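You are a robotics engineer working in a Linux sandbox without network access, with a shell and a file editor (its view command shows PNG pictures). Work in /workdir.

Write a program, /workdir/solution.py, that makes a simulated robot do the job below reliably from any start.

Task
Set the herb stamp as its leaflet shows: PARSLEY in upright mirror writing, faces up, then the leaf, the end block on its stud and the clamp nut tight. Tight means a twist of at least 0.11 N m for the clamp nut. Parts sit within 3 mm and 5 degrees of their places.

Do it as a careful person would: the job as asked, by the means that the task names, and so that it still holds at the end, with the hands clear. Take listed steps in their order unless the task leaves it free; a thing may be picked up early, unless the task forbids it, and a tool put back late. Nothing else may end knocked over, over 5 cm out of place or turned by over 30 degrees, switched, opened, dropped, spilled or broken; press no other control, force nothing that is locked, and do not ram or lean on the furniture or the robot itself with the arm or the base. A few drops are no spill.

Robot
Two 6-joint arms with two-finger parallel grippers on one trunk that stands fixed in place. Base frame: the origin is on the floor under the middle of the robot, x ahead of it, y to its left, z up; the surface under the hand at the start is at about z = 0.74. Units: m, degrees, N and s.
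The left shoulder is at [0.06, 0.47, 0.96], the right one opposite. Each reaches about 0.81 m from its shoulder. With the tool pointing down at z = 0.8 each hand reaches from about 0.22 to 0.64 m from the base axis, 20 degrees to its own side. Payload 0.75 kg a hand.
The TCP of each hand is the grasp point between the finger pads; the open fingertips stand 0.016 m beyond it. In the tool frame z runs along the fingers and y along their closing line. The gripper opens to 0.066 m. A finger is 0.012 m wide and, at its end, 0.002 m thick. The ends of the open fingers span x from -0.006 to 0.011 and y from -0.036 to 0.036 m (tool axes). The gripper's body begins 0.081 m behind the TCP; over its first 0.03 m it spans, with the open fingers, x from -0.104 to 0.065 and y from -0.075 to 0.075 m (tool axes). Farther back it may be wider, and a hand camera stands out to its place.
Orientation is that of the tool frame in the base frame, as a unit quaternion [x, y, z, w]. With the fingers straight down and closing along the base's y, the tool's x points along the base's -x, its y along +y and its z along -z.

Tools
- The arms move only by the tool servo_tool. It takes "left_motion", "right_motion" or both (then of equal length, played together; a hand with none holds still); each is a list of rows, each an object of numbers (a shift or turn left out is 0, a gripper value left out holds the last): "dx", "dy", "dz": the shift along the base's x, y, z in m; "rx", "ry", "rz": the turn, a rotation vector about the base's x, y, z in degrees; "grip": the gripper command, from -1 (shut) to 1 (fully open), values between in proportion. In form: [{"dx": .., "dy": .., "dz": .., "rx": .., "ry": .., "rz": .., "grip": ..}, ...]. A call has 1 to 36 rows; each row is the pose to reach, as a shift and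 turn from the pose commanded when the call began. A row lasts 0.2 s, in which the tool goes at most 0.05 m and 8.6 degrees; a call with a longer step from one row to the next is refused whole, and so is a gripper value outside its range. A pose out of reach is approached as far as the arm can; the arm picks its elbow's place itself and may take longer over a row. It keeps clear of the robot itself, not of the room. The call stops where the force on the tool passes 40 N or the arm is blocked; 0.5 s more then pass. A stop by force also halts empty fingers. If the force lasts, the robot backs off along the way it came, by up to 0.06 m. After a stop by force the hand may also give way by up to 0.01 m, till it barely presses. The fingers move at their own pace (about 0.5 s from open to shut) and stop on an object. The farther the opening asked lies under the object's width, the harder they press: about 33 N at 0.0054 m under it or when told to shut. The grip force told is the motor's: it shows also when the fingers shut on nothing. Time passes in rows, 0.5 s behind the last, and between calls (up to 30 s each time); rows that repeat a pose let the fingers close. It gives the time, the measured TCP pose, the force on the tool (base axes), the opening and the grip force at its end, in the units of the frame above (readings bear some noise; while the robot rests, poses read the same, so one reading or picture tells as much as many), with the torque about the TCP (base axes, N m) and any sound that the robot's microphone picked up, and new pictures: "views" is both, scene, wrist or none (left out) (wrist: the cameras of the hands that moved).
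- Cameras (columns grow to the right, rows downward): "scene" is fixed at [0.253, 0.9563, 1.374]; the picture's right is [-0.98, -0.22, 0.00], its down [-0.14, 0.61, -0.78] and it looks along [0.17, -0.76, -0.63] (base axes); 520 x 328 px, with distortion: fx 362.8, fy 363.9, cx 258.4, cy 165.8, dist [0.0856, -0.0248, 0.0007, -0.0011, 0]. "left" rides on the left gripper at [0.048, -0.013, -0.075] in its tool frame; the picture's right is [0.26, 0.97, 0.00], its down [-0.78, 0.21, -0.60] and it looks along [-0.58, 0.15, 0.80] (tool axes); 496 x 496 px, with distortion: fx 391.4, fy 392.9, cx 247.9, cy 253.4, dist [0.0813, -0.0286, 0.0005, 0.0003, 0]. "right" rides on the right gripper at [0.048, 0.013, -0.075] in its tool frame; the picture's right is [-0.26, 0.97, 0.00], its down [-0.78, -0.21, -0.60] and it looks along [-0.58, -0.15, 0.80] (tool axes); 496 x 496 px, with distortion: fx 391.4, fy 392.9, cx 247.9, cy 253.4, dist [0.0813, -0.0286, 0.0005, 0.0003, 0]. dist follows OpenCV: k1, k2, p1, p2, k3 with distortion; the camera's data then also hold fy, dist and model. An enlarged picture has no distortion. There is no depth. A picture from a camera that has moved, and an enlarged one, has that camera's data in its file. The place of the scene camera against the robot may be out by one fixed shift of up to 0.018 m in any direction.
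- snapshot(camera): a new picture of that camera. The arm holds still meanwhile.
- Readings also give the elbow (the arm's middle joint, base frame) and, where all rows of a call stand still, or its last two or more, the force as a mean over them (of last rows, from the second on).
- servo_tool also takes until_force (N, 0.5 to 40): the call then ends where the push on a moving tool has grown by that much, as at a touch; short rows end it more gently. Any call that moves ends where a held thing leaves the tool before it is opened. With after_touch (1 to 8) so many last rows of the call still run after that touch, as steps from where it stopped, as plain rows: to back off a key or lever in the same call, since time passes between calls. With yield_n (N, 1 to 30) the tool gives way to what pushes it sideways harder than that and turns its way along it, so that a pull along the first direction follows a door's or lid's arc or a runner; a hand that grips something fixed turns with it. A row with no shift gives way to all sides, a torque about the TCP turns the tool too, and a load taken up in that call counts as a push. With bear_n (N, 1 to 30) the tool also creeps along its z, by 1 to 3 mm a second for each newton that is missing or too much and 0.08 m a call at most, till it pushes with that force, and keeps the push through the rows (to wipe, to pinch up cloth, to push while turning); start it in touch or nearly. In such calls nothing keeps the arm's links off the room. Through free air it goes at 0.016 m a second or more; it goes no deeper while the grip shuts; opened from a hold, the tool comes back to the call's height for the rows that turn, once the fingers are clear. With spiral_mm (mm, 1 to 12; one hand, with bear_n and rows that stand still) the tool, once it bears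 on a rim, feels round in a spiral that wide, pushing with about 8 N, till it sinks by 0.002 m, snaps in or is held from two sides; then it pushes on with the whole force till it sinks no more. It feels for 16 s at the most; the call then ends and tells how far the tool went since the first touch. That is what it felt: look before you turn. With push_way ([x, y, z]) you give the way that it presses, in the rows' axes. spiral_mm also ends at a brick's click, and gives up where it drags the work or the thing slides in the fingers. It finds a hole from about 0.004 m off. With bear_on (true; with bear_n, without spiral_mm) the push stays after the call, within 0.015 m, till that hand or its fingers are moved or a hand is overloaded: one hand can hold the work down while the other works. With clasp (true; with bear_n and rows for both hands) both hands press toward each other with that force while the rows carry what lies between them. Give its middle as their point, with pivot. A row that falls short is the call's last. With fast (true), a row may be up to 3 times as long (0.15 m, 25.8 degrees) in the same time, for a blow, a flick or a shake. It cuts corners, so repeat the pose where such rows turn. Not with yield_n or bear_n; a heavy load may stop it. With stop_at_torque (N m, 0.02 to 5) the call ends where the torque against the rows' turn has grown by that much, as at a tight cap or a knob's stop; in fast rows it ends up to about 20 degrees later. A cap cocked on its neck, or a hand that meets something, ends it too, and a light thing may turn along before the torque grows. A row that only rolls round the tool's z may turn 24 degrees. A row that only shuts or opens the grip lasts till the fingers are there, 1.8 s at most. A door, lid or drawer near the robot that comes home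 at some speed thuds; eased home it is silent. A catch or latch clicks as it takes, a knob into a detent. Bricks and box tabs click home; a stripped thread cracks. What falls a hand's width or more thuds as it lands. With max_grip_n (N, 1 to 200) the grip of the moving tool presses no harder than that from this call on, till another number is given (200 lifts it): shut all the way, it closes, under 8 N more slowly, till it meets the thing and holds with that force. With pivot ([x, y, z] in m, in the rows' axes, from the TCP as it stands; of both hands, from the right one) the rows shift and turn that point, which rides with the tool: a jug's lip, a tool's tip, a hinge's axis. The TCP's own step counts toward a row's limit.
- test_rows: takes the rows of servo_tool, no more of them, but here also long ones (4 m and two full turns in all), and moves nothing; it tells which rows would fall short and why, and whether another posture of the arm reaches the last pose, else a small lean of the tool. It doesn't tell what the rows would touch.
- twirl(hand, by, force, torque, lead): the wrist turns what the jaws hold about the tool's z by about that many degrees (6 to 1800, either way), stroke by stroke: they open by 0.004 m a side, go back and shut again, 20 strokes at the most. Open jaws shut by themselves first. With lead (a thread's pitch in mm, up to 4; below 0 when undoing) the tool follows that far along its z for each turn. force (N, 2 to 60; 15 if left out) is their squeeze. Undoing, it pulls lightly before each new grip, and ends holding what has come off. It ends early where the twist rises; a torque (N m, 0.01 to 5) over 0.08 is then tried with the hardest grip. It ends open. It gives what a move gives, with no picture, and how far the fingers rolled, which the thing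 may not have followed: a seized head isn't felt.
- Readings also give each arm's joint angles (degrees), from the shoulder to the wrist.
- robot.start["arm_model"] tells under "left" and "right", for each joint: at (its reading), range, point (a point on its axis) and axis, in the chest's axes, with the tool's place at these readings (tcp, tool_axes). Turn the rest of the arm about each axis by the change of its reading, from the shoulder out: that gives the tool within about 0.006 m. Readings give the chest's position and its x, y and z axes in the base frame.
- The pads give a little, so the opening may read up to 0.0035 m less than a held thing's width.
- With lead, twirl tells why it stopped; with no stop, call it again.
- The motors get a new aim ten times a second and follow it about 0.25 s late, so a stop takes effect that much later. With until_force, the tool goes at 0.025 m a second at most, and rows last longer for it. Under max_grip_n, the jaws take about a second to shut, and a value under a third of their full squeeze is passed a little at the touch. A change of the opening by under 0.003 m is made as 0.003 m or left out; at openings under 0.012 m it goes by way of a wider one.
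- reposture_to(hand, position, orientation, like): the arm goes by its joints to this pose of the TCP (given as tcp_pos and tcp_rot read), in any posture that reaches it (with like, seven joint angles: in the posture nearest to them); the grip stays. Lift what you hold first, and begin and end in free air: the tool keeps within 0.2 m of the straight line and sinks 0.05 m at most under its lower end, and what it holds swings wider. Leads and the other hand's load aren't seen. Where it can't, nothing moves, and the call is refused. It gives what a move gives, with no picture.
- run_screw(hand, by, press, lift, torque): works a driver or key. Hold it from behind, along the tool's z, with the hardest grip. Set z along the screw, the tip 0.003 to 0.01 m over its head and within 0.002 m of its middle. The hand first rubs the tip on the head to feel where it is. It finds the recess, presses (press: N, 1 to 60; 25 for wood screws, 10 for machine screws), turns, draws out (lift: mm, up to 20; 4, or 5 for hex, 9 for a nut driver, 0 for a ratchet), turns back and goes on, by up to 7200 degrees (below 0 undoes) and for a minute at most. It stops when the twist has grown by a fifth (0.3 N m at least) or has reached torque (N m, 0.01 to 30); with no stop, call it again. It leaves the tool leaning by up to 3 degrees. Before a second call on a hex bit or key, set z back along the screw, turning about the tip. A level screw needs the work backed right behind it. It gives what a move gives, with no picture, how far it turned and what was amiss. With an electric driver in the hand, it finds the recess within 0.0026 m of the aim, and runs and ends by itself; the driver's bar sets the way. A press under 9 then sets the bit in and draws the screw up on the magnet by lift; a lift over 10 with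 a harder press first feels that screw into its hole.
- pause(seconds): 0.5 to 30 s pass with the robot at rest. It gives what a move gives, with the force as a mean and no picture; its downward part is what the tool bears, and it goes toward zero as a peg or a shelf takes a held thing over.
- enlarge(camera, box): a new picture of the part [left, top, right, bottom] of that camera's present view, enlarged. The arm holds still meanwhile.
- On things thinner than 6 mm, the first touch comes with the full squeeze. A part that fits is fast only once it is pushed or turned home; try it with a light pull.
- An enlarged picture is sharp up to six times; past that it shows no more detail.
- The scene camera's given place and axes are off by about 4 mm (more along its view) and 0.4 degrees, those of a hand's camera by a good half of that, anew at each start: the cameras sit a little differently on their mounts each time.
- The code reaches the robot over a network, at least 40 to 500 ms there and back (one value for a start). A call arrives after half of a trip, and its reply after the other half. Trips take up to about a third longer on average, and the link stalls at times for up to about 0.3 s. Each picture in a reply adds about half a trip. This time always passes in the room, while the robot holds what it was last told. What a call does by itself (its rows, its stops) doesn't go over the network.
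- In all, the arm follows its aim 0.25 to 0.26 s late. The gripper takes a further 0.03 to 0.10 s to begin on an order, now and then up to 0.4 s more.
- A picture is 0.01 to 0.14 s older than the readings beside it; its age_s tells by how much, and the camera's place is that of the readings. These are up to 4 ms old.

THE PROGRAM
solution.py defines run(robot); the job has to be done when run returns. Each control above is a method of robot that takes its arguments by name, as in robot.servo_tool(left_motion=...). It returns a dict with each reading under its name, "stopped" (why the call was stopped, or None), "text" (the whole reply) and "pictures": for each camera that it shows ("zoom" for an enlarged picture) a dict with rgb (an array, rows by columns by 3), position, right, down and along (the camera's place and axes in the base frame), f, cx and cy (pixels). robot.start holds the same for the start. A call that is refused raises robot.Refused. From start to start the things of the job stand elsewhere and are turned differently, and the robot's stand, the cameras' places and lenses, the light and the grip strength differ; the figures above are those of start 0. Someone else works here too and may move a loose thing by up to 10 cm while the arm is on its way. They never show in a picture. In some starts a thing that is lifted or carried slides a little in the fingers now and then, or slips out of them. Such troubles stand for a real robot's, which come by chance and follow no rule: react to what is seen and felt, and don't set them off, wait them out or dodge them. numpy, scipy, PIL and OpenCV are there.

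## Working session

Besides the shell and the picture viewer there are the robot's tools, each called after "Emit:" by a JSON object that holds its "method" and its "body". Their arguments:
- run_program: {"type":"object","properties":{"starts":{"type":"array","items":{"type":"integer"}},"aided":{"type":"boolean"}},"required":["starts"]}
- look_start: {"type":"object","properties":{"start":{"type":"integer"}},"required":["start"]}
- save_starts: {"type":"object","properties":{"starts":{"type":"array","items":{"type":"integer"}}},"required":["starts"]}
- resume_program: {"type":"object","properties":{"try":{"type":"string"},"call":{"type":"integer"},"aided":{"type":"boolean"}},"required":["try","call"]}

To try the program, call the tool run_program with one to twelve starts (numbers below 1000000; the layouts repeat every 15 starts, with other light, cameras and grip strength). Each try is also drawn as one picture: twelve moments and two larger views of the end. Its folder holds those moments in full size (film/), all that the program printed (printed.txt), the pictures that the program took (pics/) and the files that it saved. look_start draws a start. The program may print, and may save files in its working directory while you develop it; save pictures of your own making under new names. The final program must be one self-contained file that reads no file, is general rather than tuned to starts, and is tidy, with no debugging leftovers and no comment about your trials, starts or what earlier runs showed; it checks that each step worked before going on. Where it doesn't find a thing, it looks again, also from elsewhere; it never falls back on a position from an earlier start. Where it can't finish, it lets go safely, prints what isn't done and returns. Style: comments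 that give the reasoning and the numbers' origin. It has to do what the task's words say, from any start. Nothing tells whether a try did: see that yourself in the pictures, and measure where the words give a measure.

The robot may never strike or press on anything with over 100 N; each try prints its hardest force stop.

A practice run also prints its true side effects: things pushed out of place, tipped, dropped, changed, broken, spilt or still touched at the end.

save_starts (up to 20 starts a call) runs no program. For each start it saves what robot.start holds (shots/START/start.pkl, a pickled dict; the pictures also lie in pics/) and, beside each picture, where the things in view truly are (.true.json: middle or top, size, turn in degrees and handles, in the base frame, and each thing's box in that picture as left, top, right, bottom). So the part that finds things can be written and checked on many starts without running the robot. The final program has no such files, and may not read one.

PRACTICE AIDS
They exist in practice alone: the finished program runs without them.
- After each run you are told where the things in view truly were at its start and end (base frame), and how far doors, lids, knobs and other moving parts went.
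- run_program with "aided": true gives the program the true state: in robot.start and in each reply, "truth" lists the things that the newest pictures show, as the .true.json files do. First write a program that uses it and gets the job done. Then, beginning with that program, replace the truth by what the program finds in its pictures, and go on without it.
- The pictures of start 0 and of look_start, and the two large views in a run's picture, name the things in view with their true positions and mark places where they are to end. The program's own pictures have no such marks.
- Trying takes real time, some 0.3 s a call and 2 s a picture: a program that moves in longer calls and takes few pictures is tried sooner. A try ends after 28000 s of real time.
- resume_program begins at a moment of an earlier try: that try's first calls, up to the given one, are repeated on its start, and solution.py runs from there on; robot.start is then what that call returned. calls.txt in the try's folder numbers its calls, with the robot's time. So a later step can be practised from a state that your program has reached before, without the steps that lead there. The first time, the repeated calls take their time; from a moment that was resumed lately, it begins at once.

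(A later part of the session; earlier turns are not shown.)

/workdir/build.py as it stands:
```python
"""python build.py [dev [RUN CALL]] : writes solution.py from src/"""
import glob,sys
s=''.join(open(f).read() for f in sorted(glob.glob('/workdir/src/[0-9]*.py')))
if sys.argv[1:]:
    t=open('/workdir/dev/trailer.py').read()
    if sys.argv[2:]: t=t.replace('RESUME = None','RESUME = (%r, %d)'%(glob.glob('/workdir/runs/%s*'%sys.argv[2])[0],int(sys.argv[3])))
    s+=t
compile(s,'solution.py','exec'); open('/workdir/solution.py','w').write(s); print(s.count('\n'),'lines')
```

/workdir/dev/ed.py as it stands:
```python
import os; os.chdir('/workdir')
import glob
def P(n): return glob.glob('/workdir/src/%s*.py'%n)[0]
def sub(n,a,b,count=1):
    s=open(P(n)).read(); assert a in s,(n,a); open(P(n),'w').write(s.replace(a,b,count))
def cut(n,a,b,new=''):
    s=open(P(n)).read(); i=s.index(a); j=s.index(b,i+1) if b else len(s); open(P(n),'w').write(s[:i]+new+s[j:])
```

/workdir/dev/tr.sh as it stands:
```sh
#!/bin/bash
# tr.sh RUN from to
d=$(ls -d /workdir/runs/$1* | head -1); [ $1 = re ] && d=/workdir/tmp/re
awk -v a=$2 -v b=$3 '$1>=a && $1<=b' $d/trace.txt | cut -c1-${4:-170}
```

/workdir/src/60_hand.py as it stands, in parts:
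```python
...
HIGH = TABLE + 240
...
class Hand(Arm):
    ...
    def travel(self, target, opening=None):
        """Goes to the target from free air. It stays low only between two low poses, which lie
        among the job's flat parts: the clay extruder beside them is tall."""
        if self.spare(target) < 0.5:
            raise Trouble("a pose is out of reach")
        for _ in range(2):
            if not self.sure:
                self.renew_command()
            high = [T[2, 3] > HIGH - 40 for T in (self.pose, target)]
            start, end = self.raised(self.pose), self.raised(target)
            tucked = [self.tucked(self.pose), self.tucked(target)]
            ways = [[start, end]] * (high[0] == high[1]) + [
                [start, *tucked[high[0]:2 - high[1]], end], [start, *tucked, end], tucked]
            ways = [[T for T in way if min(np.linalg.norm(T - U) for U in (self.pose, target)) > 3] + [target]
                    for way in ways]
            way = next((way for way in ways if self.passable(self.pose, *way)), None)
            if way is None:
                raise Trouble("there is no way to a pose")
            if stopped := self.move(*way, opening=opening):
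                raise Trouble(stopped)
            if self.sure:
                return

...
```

Emit:
{"method": "run_program", "body": {"starts": [8], "aided": true}}

```text
start 8: the program ran to its end; ended at 3 s after 2 calls; force stops 0; side effects: none; picture: runs/018_start8/film.png
truly, at the start (base frame, m): stamp holder middle [0.327, -0.011, 0.758], turned 83.0 degrees; letter e block middle [0.471, 0.503, 0.755], turned 5.0 degrees; letter s block middle [0.47, 0.116, 0.755], turned -27.0 degrees; letter a block middle [0.532, 0.475, 0.755], turned -34.0 degrees; letter p block middle [0.56, 0.181, 0.755], turned -139.0 degrees; leaf block middle [0.712, 0.416, 0.755], turned 39.0 degrees; letter y block middle [0.506, 0.198, 0.755], turned 45.0 degrees; letter r block middle [0.309, 0.264, 0.755], turned -154.0 degrees; letter l block middle [0.38, 0.167, 0.755], turned 44.0 degrees; end block middle [0.495, -0.078, 0.748], turned -115.0 degrees; clamp nut middle [0.437, 0.023, 0.746], turned -15.0 degrees; thumb nut middle [0.444, -0.22, 0.747], turned -90.0 degrees; letter t block middle [0.539, 0.329, 0.763], turned -90.0 degrees; letter f block middle [0.487, 0.413, 0.763], turned -90.0 degrees; letter board middle [0.539, 0.35, 0.746], turned -90.0 degrees; letter v block middle [0.591, 0.287, 0.763], turned -90.0 degrees
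truly, at the end (base frame, m): stamp holder middle [0.327, -0.011, 0.758], turned 83.0 degrees; letter e block middle [0.471, 0.503, 0.755], turned 5.0 degrees; letter s block middle [0.47, 0.116, 0.755], turned -27.0 degrees; letter a block middle [0.532, 0.475, 0.755], turned -34.0 degrees; letter p block middle [0.56, 0.181, 0.755], turned -139.0 degrees; leaf block middle [0.712, 0.416, 0.755], turned 39.0 degrees; letter y block middle [0.506, 0.198, 0.755], turned 45.0 degrees; letter r block middle [0.309, 0.264, 0.755], turned -154.0 degrees; letter l block middle [0.38, 0.167, 0.755], turned 44.0 degrees; end block middle [0.495, -0.078, 0.748], turned -115.0 degrees; clamp nut middle [0.437, 0.023, 0.746], turned -15.0 degrees; thumb nut middle [0.444, -0.22, 0.747], turned -90.0 degrees; letter t block middle [0.539, 0.329, 0.763], turned -90.0 degrees; letter f block middle [0.487, 0.413, 0.763], turned -90.0 degrees; letter board middle [0.539, 0.35, 0.746], turned -90.0 degrees; letter v block middle [0.591, 0.287, 0.763], turned -90.0 degrees
~~~~~~~~~~^^^^^^
  File "solution.py", line 1923, in g
    r = f(self, *a, **k)
  File "solution.py", line 1923, in g
    r = f(self, *a, **k)
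  File "solution.py", line 1594, in survey
    bench, shots = self.bench, self.look_over(MIDDLE, WHOLE, height)
                               ~~~~~~~~~~~~~~^^^^^^^^^^^^^^^^^^^^^^^
  File "solution.py", line 1923, in g
    r = f(self, *a, **k)
  File "solution.py", line 1580, in look_over
    self.travel(hand, pose, FULL_OPENING)
    ~~~~~~~~~~~^^^^^^^^^^^^^^^^^^^^^^^^^^
  File "solution.py", line 1571, in travel
    self.park(other)
    ~~~~~~~~~^^^^^^^
  File "solution.py", line 1566, in park
    hand.travel(place)
    ~~~~~~~~~~~^^^^^^^
  File "solution.py", line 961, in travel
    ways = [[start, end]] * (high[0] == high[1]) + [
           ~~~~~~~~~~~~~~~^~~~~~~~~~~~~~~~~~~~~~
TypeError: can't multiply sequence by non-int of type 'numpy.bool'

calls 3 sim 2 real 2 cpu 1
```

```bash
cd /workdir/dev; python - <<'E'
from ed import *
sub(60,'high = [T[2, 3] > HIGH - 40 for','high = [int(T[2, 3] > HIGH - 40) for')
E
cd ..; python build.py dev
```

```text
1962 lines
```

Emit:
{"method": "run_program", "body": {"starts": [8], "aided": true}}

```text
start 8: the program ran to its end; ended at 879 s after 281 calls; force stops 0; side effects: none; picture: runs/019_start8/film.png
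truly, at the start (base frame, m): stamp holder middle [0.327, -0.011, 0.758], turned 83.0 degrees; letter e block middle [0.471, 0.503, 0.755], turned 5.0 degrees; letter s block middle [0.47, 0.116, 0.755], turned -27.0 degrees; letter a block middle [0.532, 0.475, 0.755], turned -34.0 degrees; letter p block middle [0.56, 0.181, 0.755], turned -139.0 degrees; leaf block middle [0.712, 0.416, 0.755], turned 39.0 degrees; letter y block middle [0.506, 0.198, 0.755], turned 45.0 degrees; letter r block middle [0.309, 0.264, 0.755], turned -154.0 degrees; letter l block middle [0.38, 0.167, 0.755], turned 44.0 degrees; end block middle [0.495, -0.078, 0.748], turned -115.0 degrees; clamp nut middle [0.437, 0.023, 0.746], turned -15.0 degrees; thumb nut middle [0.444, -0.22, 0.747], turned -90.0 degrees; letter t block middle [0.539, 0.329, 0.763], turned -90.0 degrees; letter f block middle [0.487, 0.413, 0.763], turned -90.0 degrees; letter board middle [0.539, 0.35, 0.746], turned -90.0 degrees; letter v block middle [0.591, 0.287, 0.763], turned -90.0 degrees
truly, at the end (base frame, m): stamp holder middle [0.304, 0.053, 0.758], turned 69.0 degrees; letter e block middle [0.304, 0.052, 0.763], turned 69.0 degrees; letter s block middle [0.316, 0.084, 0.763], turned 69.0 degrees; letter a block middle [0.329, 0.115, 0.763], turned 69.0 degrees; letter p block middle [0.335, 0.131, 0.763], turned 69.0 degrees; leaf block middle [0.289, 0.021, 0.766], turned 69.0 degrees; letter y block middle [0.298, 0.036, 0.763], turned 69.0 degrees; letter r block middle [0.323, 0.1, 0.763], turned 69.0 degrees; letter l block middle [0.31, 0.068, 0.763], turned 69.0 degrees; end block middle [0.279, -0.014, 0.756], turned 68.0 degrees; clamp nut middle [0.274, -0.025, 0.776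], turned -154.0 degrees; clover die middle [0.459, -0.59, 0.747], turned -90.0 degrees; ribbon die middle [0.449, -0.51, 0.747], turned -90.0 degrees; square die middle [0.464, -0.67, 0.747], turned -90.0 degrees; piston middle [0.541, -0.555, 0.753], turned -90.0 degrees; letter f block middle [0.487, 0.413, 0.763], turned -90.0 degrees

P [-1.1 -0.1  0.1] -0.1 0.72; 
P [-0.5  0.4 -0.1] -0.0 0.84; A [-0.8 -0.1 -0. ] -1.1 0.68; 
P [-0.6 -0.  -0. ] 3.1 0.75; A [-0.4 -0.5  0.1] -1.2 0.7; R [-0.6 -0.4 -0. ] -0.8 0.77; 
P [-0.7  0.4 -0.1] 0.5 0.78; A [-0.7 -0.4  0.1] -1.1 0.69; R [-0.4  0.4 -0.1] 0.8 0.79; S [-0.3 -0.3 -0.1] -1.8 0.76; 
P [-0.5  0.4 -0.1] 0.3 0.81; A [-0.4  0.4 -0.1] 0.7 0.71; R [-0.1  0.4 -0.1] 0.1 0.79; S [ 0.   0.3 -0.1] 0.1 0.87; L [-0.   0.2  0. ] 0.7 0.73; 
P [-0.2  0.4 -0.1] 0.5 0.81; A [-0.   0.5 -0.1] 0.1 0.74; R [-0.  -0.2  0.1] -3.1 0.76; S [-0.  -0.2 -0. ] -3.5 0.8; L [ 0.4  0.2 -0.1] 0.4 0.9; E [ 0.3 -0.4  0.1] -0.1 0.85; 
P [-0.5  0.4 -0.1] 0.6 0.81; A [-0.4 -0.2  0. ] 2.3 0.65; R [-0.1  0.4 -0.1] 0.4 0.83; S [-0.1 -0.2 -0. ] -3.2 0.8; L [ 0.3  0.3 -0. ] 0.1 0.89; E [ 0.3  0.3 -0. ] -0.1 0.92; Y [ 0.  -0.4  0.1] -0.9 0.79; 
P [-0.2  0.4 -0.1] -0.0 0.83; A [-0.   0.5 -0.1] 0.1 0.73; R [ 0.1  0.4 -0.1] 0.2 0.84; S [ 0.2  0.4 -0.1] 0.2 0.89; L [ 0.5  0.4 -0. ] 0.2 0.92; E [ 0.4  0.4 -0. ] -0.3 0.92; Y [ 0.5  0.4 -0.1] 0.1 0.9; leaf [-0.1 -0.4  0.3] 0.2 0.8; 
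P [-0.3  0.1 -0.1] 0.7 0.82; A [-0.   0.2 -0.1] -0.1 0.74; R [-0.  -0.3  0. ] -1.8 0.8; S [ 0.1  0.1 -0.1] -0.1 0.89; L [ 0.4  0.2 -0. ] -0.2 0.89; E [ 0.4  0.3 -0.1] -0.4 0.93; Y [ 0.4 -0.1  0. ] -0.4 0.85; leaf [ 0.3 -0.3  0. ] -1.0 0.86; end block [ 0.7 -0.3 -0. ] -0.1 0.75; 
None 360.0 [283.10753869 -24.27422467 788.19908697] [-0.01, -0.02, 0.02]
None 137.0 [278.34505748 -27.42966921 782.86876873] [-0.01, 0.02, 0.01]
the twist at the wrist rose to the torque asked for 35.0 [276.77476062 -26.95504283 782.43190839] [0.01, -0.01, 0.02]
P [-0.4  0.  -0.1] -0.2 0.8; A [-0.2 -0.1 -0. ] 0.1 0.68; R [-0.  -0.1 -0. ] -0.5 0.78; S [ 0.1 -0.1 -0. ] -0.8 0.79; L [0.3 0.  0. ] -0.3 0.9; E [ 0.3 -0.   0. ] -0.4 0.91; Y [ 0.4 -0.1  0. ] -0.3 0.9; leaf [ 2.2 -1.3  0. ] 3.5 0.33; end block [-0.1  0.1 -0. ] -0.8 0.89; clamp nut [1.7 0.4 0.2] -0.0 0.52; 
calls 282 sim 878 real 333 cpu 53
```

```bash
cd /workdir; n=$(grep -n 'set_part end' runs/019_start8/trace.txt | head -1 | awk '{print $2}'); dev/tr.sh 019 $n 281 | grep -vE 'PRINT [A-Z] |track [A-Z] '
```

```text
 225    track end block sup 0.89 seen 1.00 d [-0.1 -0.2 0.2|0.8 -0.7 -0.1] -> [375.7 35.4 740.2|0.8 -0.7 -120.0]
 225    seen end block [375.7  35.5 748.2] y-120.0 true [374  38 748] y-119 t0
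 225 set_part end block grasp(left w22 lean0 skew0 along0 cost0)
 225  take end block grasp(left w22 lean0 skew0 along0 cost0)
 227    move r [260.0 -600.0 980.0|y-0.0 l0.0] off [ 0.  -1.6  5.3] F [ 0.8 -0.8  0.2] w39.8
 229    move l [375.4 35.1 814.2|y-120.0 l0.0] off [-3.5  1.2 -9.7] F [ 0.9 -1.1 -0.3] w39.8
 230    track end block sup 0.79 seen 1.00 d [-4.6 1.4 0.4|-0.2 -0.9 0.5] -> [379.2 38.8 740.6|-0.2 -0.9 -119.5]
 230    seen end block [379.3  38.9 748.6] y-119.5 true [374  38 748] y-119 t0
 231    move l [379.0 38.4 759.6|y-119.5 l0.0] off [ 1.3  2.1 -0.2] F [-0.9  1.4  0.1] w39.8
 232    track end block sup 0.82 seen 1.00 d [0.0 -0.6 1.4|0.3 -1.3 0.0] -> [378.7 39.2 742.0|0.3 -1.3 -119.5]
 232    seen end block [378.8  39.3 750. ] y-119.5 true [374  38 748] y-119 t0
 233    move l [378.5 38.9 761.0|y-119.5 l0.0] off [ 2.1  1.7 -2.5] F [ 0.2 -0.1 -0.9] w39.8
 234    track end block sup 0.82 seen 1.00 d [0.2 0.2 0.1|0.2 -1.1 -0.0] -> [378.8 39.0 742.1|0.2 -1.1 -119.5]
 234    seen end block [378.9  39.2 750.1] y-119.5 true [374  38 748] y-119 t0
 235    move l [378.6 38.8 761.1|y-119.5 l0.0] off [ 0.5  1.3 -1.9] F [-0.3  0.4 -0.3] w39.8
 236    track end block sup 0.81 seen 1.00 d [0.1 -0.1 0.0|0.3 -1.2 0.1] -> [378.7 39.2 742.1|0.3 -1.2 -119.4]
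 236    seen end block [378.8  39.3 750.1] y-119.4 true [374  38 748] y-119 t0
 237    grip 0 w20.8 f33 [378.6 39.3 759.6|y-119.4 l0.2]
 237  set_on_stud end block
 237   line_up [-71.0 0.0 38.0|0.0 0.0 0.0] (0.80 0.80 2.00)
 239     move l [287.3 -21.7 809.5|y70.8 l0.0] off [ 0.3 -0.2 -0.6] F [ 0.3 -0.8 -0.6] w20.8
 240     track end block sup 0.78 seen 0.81 d [0.3 -0.1 -0.8|0.2 3.3 0.3] -> [287.8 -21.9 790.7|0.2 3.4 70.9]
 240     hold [0.2 -0.1 -18.3|0.2 3.3 0.3] w20.8 at [287.8 -21.9 790.7|0.2 3.4 70.9] true [284 -21 795] y71 t3
 240     track holder sup 0.90 seen 0.25 d [0.2 0.1 0.7|-0.0 0.1 -0.1] -> [310.5 45.5 742.9|-0.0 0.1 70.8]
 240     seen holder [310.5  45.5 750.9] y70.8 true [307  46 758] y71 t0
 241     move l [286.5 -22.6 799.2|y70.5 l3.3] off [-1.9 -0.2  2.1] F [-1.5  5.4 -0.8] w20.8
 241     rel [-71.8 1.7 40.1|0.0 -0.1 0.2]
 242     track end block sup 0.77 seen 0.76 d [0.1 0.1 -0.1|0.3 0.1 -0.2] -> [285.2 -21.8 783.0|0.4 -0.0 70.8]
 242     hold [0.2 0.0 -18.4|0.5 3.4 0.1] w20.8 at [285.2 -21.8 783.0|0.4 -0.0 70.8] true [281 -21 788] y71 t1
 242     track holder sup 0.96 seen 0.23 d [-0.1 0.1 -0.7|0.0 0.2 -0.0] -> [310.4 45.4 742.3|0.0 0.2 70.7]
 242     seen holder [310.4  45.5 750.3] y70.7 true [307  46 758] y71 t0
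 242     rel [-71.8 1.6 40.7|0.4 -0.0 0.0]
 243     move l [286.4 -22.8 798.6|y70.7 l3.5] off [-1.2  0.6 -0.2] F [-1.7  2.   0.1] w20.8
 243     rel [-70.8 1.4 37.8|0.3 -0.1 0.0]
 243     rel [-70.8 1.4 37.8|0.3 -0.1 0.0]
 244     move l [286.4 -22.8 798.6|y70.7 l3.5] off [0.5 0.1 0.1] F [-1.5  2.2 -0.4] w20.8
 244     rel [-70.7 -0.4 38.1|0.0 -0.0 0.0]
 244     rel [-70.7 -0.4 38.1|0.0 -0.0 0.0]
 245    move l [286.4 -22.8 790.6|y70.7 l3.5] off [ 0.4 -1.   5.3] F [-1.2  4.3  8. ] w20.8
 245    rel [-71.9 -0.8 35.3|-0.2 0.2 0.0]
 245   feel_in left
 246     rel [-67.5 0.4 14.9|-1.2 1.7 -0.2]
 247    move l [286.4 -22.8 767.6|y70.7 l3.5] off [0.7 5.4 8. ] F [-4.   6.4  6.6] w20.8
 247    rel [-65.5 1.3 15.0|0.4 -0.5 0.6]
 247  let_go left
 248    grip 40.00 w39.8 f0 [287.2 -17.3 775.7|y71.2 l3.9]
 249    move l [285.8 -20.8 830.6|y71.2 l3.9] off [4.4 8.1 1.8] F [ 0.8 -2.8  0.8] w39.8
 249  inspect left 5 end block
 250    renewed left [290.5 -12.8 832.5|y72.0 l4.9] 695.30
 251    move l [292.3 -6.5 847.3|y70.7 l0.0] off [ 0.3 -0.9 -0.2] F [ 1.  -0.2  0. ] w65.8
 252    track holder sup 0.91 seen 0.50 d [4.2 1.1 0.1|-0.4 0.1 -0.1] -> [310.8 49.8 742.4|-0.4 0.1 70.7]
 252    seen holder [310.7  49.9 750.4] y70.7 true [307  51 758] y71 t0
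 252   track leaf sup 0.86 seen 0.63 d [0.3 -0.3 0.0|-0.7 0.2 -1.0] -> [299.7 17.5 750.4|-0.7 0.2 69.7]
 252   PRINT leaf [ 0.3 -0.3  0. ] -1.0 0.86
 252   track end block sup 0.75 seen 0.85 d [0.7 -0.3 -0.0|-1.0 -0.1 -0.1] -> [287.7 -16.6 750.4|-1.0 -0.1 70.6]
 252   PRINT end block [ 0.7 -0.3 -0. ] -0.1 0.75
 252   PRINT 
 252 set_part clamp nut grasp(left w26 lean0 skew0 along0 cost52)
 252  take clamp nut grasp(left w26 lean0 skew0 along0 cost52)
 255    move l [442.7 22.4 813.6|y150.0 l0.0] off [ 1.1  0.6 -2. ] F [ 1.6 -2.1  0.7] w43.8
 256    track clamp nut sup 0.83 seen 1.00 d [-0.8 0.3 1.9|-0.1 -0.1 -0.0] -> [442.4 22.4 741.6|-0.1 -0.1 -0.0]
 256    seen clamp nut [442.4  22.4 747.6] y0.0 true [437  23 746] y-15 t0
 257    move l [442.0 22.7 760.6|y150.0 l0.0] off [-0.3  1.5 -0.9] F [-1.2  1.5  0.1] w43.8
 258    track clamp nut sup 0.84 seen 1.00 d [-0.1 0.1 0.7|-0.2 -0.2 0.0] -> [442.3 22.5 742.2|-0.2 -0.2 0.0]
 258    seen clamp nut [442.3  22.5 748.2] y0.0 true [437  23 746] y-15 t0
 259    grip 0 w24.2 f33 [441.8 23.9 760.0|y150.1 l0.3]
 259  set_on_stud clamp nut
 259   line_up [-83.0 0.0 38.0|0.0 0.0 0.0] (0.80 0.80 2.00)
 261     move l [282.3 -29.3 809.8|y-139.3 l0.0] off [-0.4 -0.2  0.3] F [ 0.  -0.5 -0.6] w24.2
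 262     track clamp nut sup 0.88 seen 0.67 d [0.0 -0.1 0.3|-0.6 -0.8 0.0] -> [283.1 -28.8 792.7|-0.8 -0.7 70.8]
 262     hold [-1.3 0.1 -17.4|-0.6 -0.8 -150.0] w24.2 at [283.1 -28.8 792.7|-0.8 -0.7 70.8] true [278 -29 796] y56 t1
 262     track holder sup 0.99 seen 0.08 d [0.0 -0.2 0.3|0.0 0.1 0.0] -> [310.9 49.8 742.6|0.0 0.1 70.7]
 262     seen holder [310.9  49.8 750.6] y70.7 true [307  51 758] y71 t0
 263     move l [282.7 -29.1 798.1|y-139.3 l1.0] off [0.1 1.5 1.3] F [-0.9  3.  -0.8] w24.2
 263     rel [-81.5 0.5 39.3|0.3 -0.4 -0.0]
 264     track clamp nut sup 0.88 seen 0.68 d [-0.0 0.0 -0.1|0.1 0.1 0.0] -> [283.2 -28.4 782.3|0.4 0.1 70.8]
 264     hold [-1.2 0.1 -17.5|-0.5 -0.7 -150.0] w24.2 at [283.2 -28.4 782.3|0.4 0.1 70.8] true [278 -29 786] y56 t0
 264     track holder sup 1.00 seen 0.08 d [0.0 0.2 0.1|0.0 0.2 0.1] -> [310.8 49.9 742.8|0.0 0.2 70.8]
 264     seen holder [310.8  49.9 750.8] y70.8 true [307  51 758] y71 t0
 264     rel [-83.0 0.3 39.5|0.4 0.1 0.0]
 265    move l [282.7 -29.1 790.3|y-139.2 l0.9] off [ 0.9 -1.9  5.3] F [-0.8  2.1  8.5] w24.2
 265    rel [-84.7 -1.5 35.3|-0.2 0.6 0.1]
 265   feel_in left
 266    STOP stopped in row 3 (left hand): it sank and bears again, or is held from two sides; the commanded pose is now th
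 266     rel [-81.3 -0.0 31.6|0.1 0.0 0.2]
 266   tighten left
 268    PRINT None 360.0 [283.10753869 -24.27422467 788.19908697] [-0.01, -0.02, 0.02]
 270    PRINT None 137.0 [278.34505748 -27.42966921 782.86876873] [-0.01, 0.02, 0.01]
 271    STOP the twist at the wrist rose to the torque asked for
 272    PRINT the twist at the wrist rose to the torque asked for 35.0 [276.77476062 -26.95504283 782.43190839] [0.01, -0.01, 0.02]
 272  let_go left
 273    grip 44.00 w43.4 f0 [276.9 -27.0 782.4|y-126.9 l2.0]
 274    move l [278.8 -26.8 837.4|y-126.9 l2.0] off [ 2.1 -7.5 12. ] F [ 0.6 -3.  -1. ] w43.4
 274  inspect left 5 clamp nut
 275    renewed left [280.7 -34.4 849.5|y-126.8 l2.5] 857.60
 277    move l [292.7 -2.1 847.8|y70.8 l0.0] off [-0.1 -0.5  1.2] F [ 0.2  1.7 -1. ] w65.9
 278    track holder sup 0.88 seen 0.45 d [0.5 2.9 -0.3|-0.1 0.1 -2.0] -> [308.2 51.3 742.5|-0.1 0.1 68.8]
 278    seen holder [308.2  51.4 750.5] y68.8 true [304  53 758] y69 t0
 278   track leaf sup 0.33 seen 0.80 d [2.2 -1.3 0.0|0.4 0.1 3.5] -> [297.7 20.7 750.5|0.4 0.1 72.3]
 278   PRINT leaf [ 2.2 -1.3  0. ] 3.5 0.33
 278   track end block sup 0.89 seen 0.32 d [-0.1 0.1 -0.0|-0.1 0.1 -0.8] -> [282.4 -14.9 750.4|-0.1 0.1 68.0]
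 278   PRINT end block [-0.1  0.1 -0. ] -0.8 0.89
 278   track clamp nut sup 0.52 seen 0.96 d [1.7 0.4 0.2|-0.1 0.1 -0.0] -> [278.4 -24.3 766.6|-0.1 0.1 68.8]
 278   PRINT clamp nut [1.7 0.4 0.2] -0.0 0.52
 278   PRINT 
 280  move l [260.0 600.0 980.0|y-0.0 l0.0] off [0.4 0.6 6.4] F [ 0.6  0.5 -0.2] w65.9
 281 PRINT calls 282 sim 878 real 333 cpu 53
```

```bash
cd /workdir; ls runs/019_start8/pics | tail -22 | grep png | tr '\n' ' '; tail -22 runs/019_start8/calls.txt | tr '\n' ';'
```

```text
284_left.png 295_left.png 300_left.png 302_left.png 306_left.png 308_left.png 313_left.png 316_left.png 318_left.png 324_left.png 328_scene.png 260 725.2 s servo_tool;261 726.3 s servo_tool;262 727.5 s servo_tool;263 730.3 s servo_tool;264 731.5 s servo_tool;265 734.3 s servo_tool;266 742.2 s servo_tool;267 770.6 s twirl;268 771.7 s servo_tool;269 833.1 s twirl;270 834.3 s servo_tool;271 850.0 s twirl;272 851.2 s servo_tool;273 853.0 s servo_tool;274 856.5 s servo_tool;275 857.6 s reposture_to;276 862.9 s servo_tool;277 866.7 s servo_tool;278 867.8 s servo_tool;279 874.0 s servo_tool;280 878.2 s servo_tool;281 878.6 s snapshot;
```

```bash
cd /workdir && ls && wc -l src/*
```

```text
build.py
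dev
pics
runs
shots
solution.py
src
start0
tmp
   93 src/10_geometry.py
   98 src/20_view.py
  152 src/30_fit.py
  138 src/40_shapes.py
  201 src/45_find.py
  199 src/50_arm.py
  136 src/60_hand.py
   56 src/65_calibrate.py
  221 src/70_bench.py
  249 src/80_plan.py
  328 src/90_job.py
 1871 total
```

```bash
cd /workdir && cat src/10_geometry.py src/20_view.py src/30_fit.py
```

```text
import itertools

import cv2
import numpy as np
from scipy.spatial.transform import Rotation


class Trouble(Exception):
    """A step went wrong in a way that another look and another try may mend."""


class Lost(Trouble):
    def __init__(self, thing):
        super().__init__(f"the {thing.name} is not where it was")
        self.thing = thing


class Defeat(Exception):
    """The job can't be finished."""


# ---------------------------------------------------------------------------------------------
# Geometry. Lengths are in millimetres and angles in degrees; poses are 4 x 4 matrices.
# ---------------------------------------------------------------------------------------------

EX, EY, EZ = np.eye(3)
TABLE = 740.0


def unit(v):
    return v / np.maximum(np.linalg.norm(v, axis=-1, keepdims=True), 1e-12)


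def turn(rotvec):
    return cv2.Rodrigues(np.radians(np.asarray(rotvec, float)))[0]


def rotvec_of(R):
    return Rotation.from_matrix(R).as_rotvec(degrees=True)


def frame(R=None, p=(0, 0, 0)):
    T = np.eye(4)
    if R is not None:
        T[:3, :3] = R
    T[:3, 3] = p
    return T


def shift(x=0.0, y=0.0, z=0.0):
    return frame(None, (x, y, z))


def inverse(T):
    return frame(T[:3, :3].T, -T[:3, :3].T @ T[:3, 3])


def apply(T, points):
    return np.asarray(points, float) @ T[:3, :3].T + T[:3, 3]


def wrap(angle):
    return (angle + 180.0) % 360.0 - 180.0


def heading(v):
    return np.degrees(np.arctan2(v[1], v[0]))


def angle_between(a, b):
    return np.degrees(np.arccos(np.clip(unit(a) @ unit(b), -1, 1)))


def swing(a, b):
    """The least rotation that takes direction a to direction b, as a rotation vector."""
    return unit(np.cross(a, b)) * angle_between(a, b)


def flat_distance(a, b):
    return float(np.hypot(a[0] - b[0], a[1] - b[1]))


def corners(low, high):
    return np.array(list(itertools.product(*zip(low, high))), float)


def behind_box(points, eye, low, high):
    """Which points the box hides from the eye (all in the box's own axes)."""
    way = eye - points
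    way = np.where(np.abs(way) < 1e-9, 1e-9, way)
    a, b = (np.asarray(low) - points) / way, (np.asarray(high) - points) / way
    enter, leave = np.minimum(a, b).max(1), np.maximum(a, b).min(1)
    return leave > np.maximum(enter, 0)


# ---------------------------------------------------------------------------------------------
# Pictures
# ---------------------------------------------------------------------------------------------

def blur(image, sigma):
    return cv2.GaussianBlur(image, (0, 0), sigma)


def disc(radius):
    return cv2.getStructuringElement(cv2.MORPH_ELLIPSE, (2 * int(radius) + 1,) * 2)


def ramp(x, zero, one):
    return np.clip((x - zero) / (one - zero), 0, 1).astype(np.float32)


def sample(image, uv):
    """The image's values at the places uv, of any shape (..., 2); zero outside it."""
    flat = np.asarray(uv, np.float32).reshape(-1, 2)
    count = len(flat)
    grid = np.resize(flat, (count // 1024 + 1, 1024, 2))
    values = cv2.remap(image, grid, None, cv2.INTER_LINEAR).reshape(-1, *image.shape[2:])
    return values[:count].reshape(np.shape(uv)[:-1] + image.shape[2:])


def blobs(mask):
    """Each connected patch of the mask, as an array of its pixels (column, row)."""
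    count, labels, stats, _ = cv2.connectedComponentsWithStats(mask.astype(np.uint8))
    for k in range(1, count):
        x, y, w, h = stats[k, :4]
        yield np.argwhere(labels[y:y + h, x:x + w] == k)[:, ::-1] + (x, y)


class View:
    """A white-balanced pinhole picture, its camera's pose, and where it shows the room."""

    def __init__(self, rgb, f, centre, pose, clear):
        self.rgb, self.f, self.centre, self.pose, self.clear = rgb, f, np.array(centre), pose, clear
        self.eye = pose[:3, 3]
        self.maps, self.blocks = {}, None

    def project(self, points):
        local = (np.asarray(points) - self.eye) @ self.pose[:3, :3]
        return self.f * local[..., :2] / np.maximum(local[..., 2:], 1.0) + self.centre

    def ray(self, uv):
        uv = (np.asarray(uv, float) - self.centre) / self.f
        return unit(np.concatenate([uv, np.ones_like(uv[..., :1])], -1) @ self.pose[:3, :3].T)

    def on_level(self, uv, z):
        """Where the rays through uv meet the height z."""
        way = self.ray(uv)
        return self.eye + way * (z - self.eye[2]) / np.minimum(way[..., 2:], -0.05)

    def scale_at(self, point):
        """Pixels per millimetre."""
        return self.f / np.linalg.norm(point - self.eye)

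    def shows(self, points):
        return sample(self.clear, self.project(points)) > 0.99

    def patch(self, point, radius, scale):
        """The view turned toward the point and cut to that radius, at so many pixels per mm."""
        axes = turn(swing(self.pose[:3, 2], point - self.eye)) @ self.pose[:3, :3]
        half = int(radius * scale)
        patch = View(None, scale * np.linalg.norm(point - self.eye), (half, half),
                     frame(axes, self.eye), None)
        lens = [np.array([[v.f, 0, v.centre[0]], [0, v.f, v.centre[1]], [0, 0, 1]])
                for v in (self, patch)]
        warp = lens[0] @ self.pose[:3, :3].T @ axes @ np.linalg.inv(lens[1])
        shrink = self.scale_at(point) / scale
        source = blur(self.rgb, 0.4 * shrink) if shrink > 1.5 else self.rgb
        size, flags = (2 * half + 1,) * 2, cv2.INTER_LINEAR | cv2.WARP_INVERSE_MAP
        patch.rgb = cv2.warpPerspective(source, warp, size, flags=flags,
                                        borderMode=cv2.BORDER_REPLICATE)
        patch.clear = cv2.warpPerspective(self.clear, warp, size, flags=flags)
        return patch

    def map(self, stuff):
        """How much each pixel looks like "red", "wood", "brass" or "steel", from 0 to 1."""
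        if not self.maps:
            r, g, b = np.log(blur(self.rgb, 0.7) + 10).transpose(2, 0, 1)
            self.maps = {"r-g": r - g, "g-b": g - b, "light": (r + g + b) / 3}
        if stuff not in self.maps:
            self.maps[stuff] = STUFFS[stuff](self.maps["r-g"], self.maps["g-b"], self.maps["light"])
        return self.maps[stuff]


# Of the logarithms of red over green, green over blue, and brightness. Wood and brass that face
# a lamp bleach out to white.
STUFFS = {
    "red": lambda rg, gb, light: ramp(rg - 0.7 * np.maximum(gb, 0), 0.15, 0.5),
    "wood": lambda rg, gb, light: np.maximum(ramp(rg + gb, 0.12, 0.4), ramp(light, 5.4, 5.52)),
    "brass": lambda rg, gb, light: np.maximum(ramp(gb, 0.15, 0.6), ramp(light, 5.4, 5.52)),
    "steel": lambda rg, gb, light: ramp(np.abs(rg) + np.abs(gb), 0.25, 0.1) * ramp(light, 5.4, 5.0),
}


# ---------------------------------------------------------------------------------------------
# Fitting a shape's edges to a picture
# ---------------------------------------------------------------------------------------------

# An edge is the RIM of a thing against what lies behind it, a CREASE between two of its faces,
# the outline of a red GLYPH, the lip of a dark HOLE, or the outline of the holder's STUD.
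RIM, CREASE, GLYPH, HOLE, STUD = KINDS = range(5)
# Brightness and two colour differences; the latter count more, as shadows leave them alone.
CHANNELS = np.array([[0.33, 0.8, 0.0], [0.34, -0.8, 0.8], [0.33, 0.0, -0.8]], np.float32)


def edge_points(at, along, outward, kind):
    """Edges are held as rows of: place (3), direction (3), the way out of the thing (3), kind."""
    at = np.atleast_2d(at)
    columns = [np.broadcast_to(v, at.shape) for v in (at, along, outward)]
    return np.hstack(columns + [np.full((len(at), 1), kind)])


def line_edge(a, b, outward, kind, step):
    a, b = np.asarray(a, float), np.asarray(b, float)
    count = max(1, int(round(np.linalg.norm(b - a) / step)))
    share = (np.arange(count)[:, None] + 0.5) / count
    return edge_points(a + (b - a) * share, unit(b - a), outward, kind)


def box_edges(low, high, eye, step, rounding=0.0, trim=1.0):
    """The edges of a box with rounded edges that the eye sees; trim spares the corners."""
    low, high = np.asarray(low, float), np.asarray(high, float)
    middle, half, axes, found = (low + high) / 2, (high - low) / 2, np.eye(3), []
    for k, si, sj in itertools.product(range(3), (-1, 1), (-1, 1)):
        i, j = (k + 1) % 3, (k + 2) % 3
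        ni, nj = si * axes[i], sj * axes[j]
        core = middle + ni * (half[i] - rounding) + nj * (half[j] - rounding)
        facing = int((eye - core) @ ni > rounding) + int((eye - core) @ nj > rounding)
        if facing == 0:
            continue
        outward = unit(ni + nj)
        if facing == 1:
            graze = unit(np.cross(axes[k], eye - core))
            outward = graze * np.sign(graze @ outward)
        core, reach = core + rounding * outward, axes[k] * (half[k] - trim)
        found.append(line_edge(core - reach, core + reach, outward, (RIM, CREASE)[facing - 1], step))
    return np.vstack(found)


def circle_edge(centre, radius, kind, step):
    angle = np.linspace(0, 2 * np.pi, max(12, int(2 * np.pi * radius / step)), endpoint=False)
    outward = np.stack([np.cos(angle), np.sin(angle), 0 * angle], 1)
    return edge_points(centre + radius * outward, np.cross(EZ, outward), outward, kind)


def cylinder_edges(x, radius, foot, top, bevel, eye, step):
    """The seen edges of an upright cylinder about (x, 0), looked at from above."""
    toward = (eye - (x, 0, 0)) * (1, 1, 0)
    lid, base = (circle_edge(np.array([x, 0, z]), radius, RIM, step) for z in (top, foot + bevel))
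    lid[:, :3] -= bevel * lid[:, 6:9]
    near = lid[:, 6:9] @ toward > radius
    lid[near, 9] = CREASE
    found = [lid, base[near]]
    if np.linalg.norm(toward) > 1.5 * radius:
        aside = np.degrees(np.arccos(radius / np.linalg.norm(toward)))
        for sign in (-1, 1):
            outward = turn(EZ * sign * aside) @ unit(toward)
            side = radius * outward + (x, 0, 0)
            found.append(line_edge(side + EZ * foot, side + EZ * top, outward, RIM, step))
    return np.vstack(found)


def edges_in_picture(view, pose, edges):
    """Places in the room, places in the picture, and outward unit normals in the picture."""
    points = apply(pose, edges[:, :3])
    uv = view.project(points)
    along = view.project(points + 0.1 * edges[:, 3:6] @ pose[:3, :3].T) - uv
    outward = view.project(points + 0.1 * edges[:, 6:9] @ pose[:3, :3].T) - uv
    normal = unit(along[:, ::-1] * (1, -1))
    normal *= np.where((normal * outward).sum(1) < 0, -1, 1)[:, None]
    return points, uv, normal


def seen_edges(view, shape, pose, step, screens=()):
    """The shape's edge points that neither the fingers nor the screens (shape, pose) hide."""
    edges = shape.edges(apply(inverse(pose), view.eye), step)
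    points = apply(pose, edges[:, :3])
    seen = view.shows(points)
    for other, other_pose in screens:
        back = inverse(other_pose)
        seen &= ~behind_box(apply(back, points), apply(back, view.eye),
                            other.low - 0.4, other.high + 0.4)
    return edges[seen], float(seen.mean())


def find_steps(view, uv, normal, kind, reach):
    """Along each normal, the offset in pixels to the likeliest colour step, and its clearness."""
    offsets = np.arange(-np.ceil(reach) - 1.5, np.ceil(reach) + 1.51, 0.5)
    spots = uv[:, None] + offsets[:, None] * normal[:, None]
    beside = normal[:, None, ::-1] * (1, -1)
    profile = sum(sample(view.rgb, spots + k * beside) for k in (-1.5, 0, 1.5)) / 3
    change = (profile[:, 4:] - profile[:, :-4]) / (profile.mean((1, 2))[:, None, None] + 20)
    offsets = offsets[2:-2]
    strength = np.linalg.norm(change @ CHANNELS, axis=2)
    strength[kind == GLYPH] = np.maximum(change[kind == GLYPH, :, 1], 0)
    strength[kind == HOLE] = np.maximum(change[kind == HOLE].mean(2), 0)
    strength *= sample(view.clear, spots[:, 2:-2]) > 0.5
    left, mid, right = strength[:, :-2], strength[:, 1:-1], strength[:, 2:]
    merit = (mid >= left) * (mid > right) * mid / (mid + 0.25)
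    best = np.argmax(merit * np.exp(-0.7 * (offsets[1:-1] / reach) ** 2), axis=1)
    left, mid, right, merit = (v[np.arange(len(uv)), best] for v in (left, mid, right, merit))
    nudge = 0.25 * (left - right) / np.minimum(left - 2 * mid + right, -1e-6)
    return offsets[1:-1][best] + np.clip(nudge, -0.3, 0.3), ramp(mid, 0.02, 0.15) * (merit > 0)


class Fit:
    """A shape's pose in one picture. support is the share of its seen edges that were found."""

    def __init__(self, shape, pose, support=0.0, seen=0.0, by_kind=(0,) * len(KINDS)):
        self.shape, self.pose, self.support, self.seen = shape, pose, support, seen
        self.by_kind = by_kind


def fit_shape(view, shape, pose, slack, prior=None, reach=5.0, screens=()):
    """Moves the pose till the shape's edges lie on the picture's.

    slack is how far the pose may stray from the prior, as standard deviations along and about
    the base axes (6 numbers), or as a whole covariance matrix."""
    prior = pose if prior is None else prior
    slack = np.asarray(slack, float)
    stiffness = np.linalg.inv(slack if slack.ndim == 2 else np.diag(slack ** 2))
    step = max(shape.step, 3.0 / view.scale_at(pose[:3, 3]))
    for reach in (reach, reach, 0.6 * reach + 0.8, 0.3 * reach + 1.4, 2.0, 2.0):
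        edges, seen = seen_edges(view, shape, pose, step, screens)
        if len(edges) < 12:
            return Fit(shape, pose)
        points, uv, normal = edges_in_picture(view, pose, edges)
        offset, clearness = find_steps(view, uv, normal, edges[:, 9], reach)
        # How each point's offset changes as the shape shifts and turns about its own origin.
        push = np.stack([((view.project(points + 0.1 * e) - uv) * normal).sum(1) * 10
                         for e in (EX, EY, EZ)], 1)
        slope = np.hstack([push, np.radians(np.cross(points - pose[:3, 3], push))])
        stray = np.r_[pose[:3, 3] - prior[:3, 3], rotvec_of(pose[:3, :3] @ prior[:3, :3].T)]
        # Neighbouring points share their errors, so each counts as if it were a pixel uncertain.
        worth = np.where(edges[:, 9] == CREASE, shape.crease_trust, 1.0)
        move = np.zeros(6)
        for width in (reach, 0.6 * reach, 0.4 * reach):
            weight = worth * clearness / (1 + ((offset - slope @ move) / width) ** 2) ** 2
            move = np.linalg.solve(slope.T @ (slope * weight[:, None]) + stiffness,
                                   slope.T @ (weight * offset) - stiffness @ stray)
        pose = frame(turn(move[3:]) @ pose[:3, :3], pose[:3, 3] + move[:3])
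    hit = clearness * np.exp(-0.5 * ((offset - slope @ move) / 0.9) ** 2)
    by_kind = [hit[edges[:, 9] == k].sum() / max((edges[:, 9] == k).sum(), 1) for k in KINDS]
    return Fit(shape, pose, np.average(hit, weights=worth), seen, by_kind)
```

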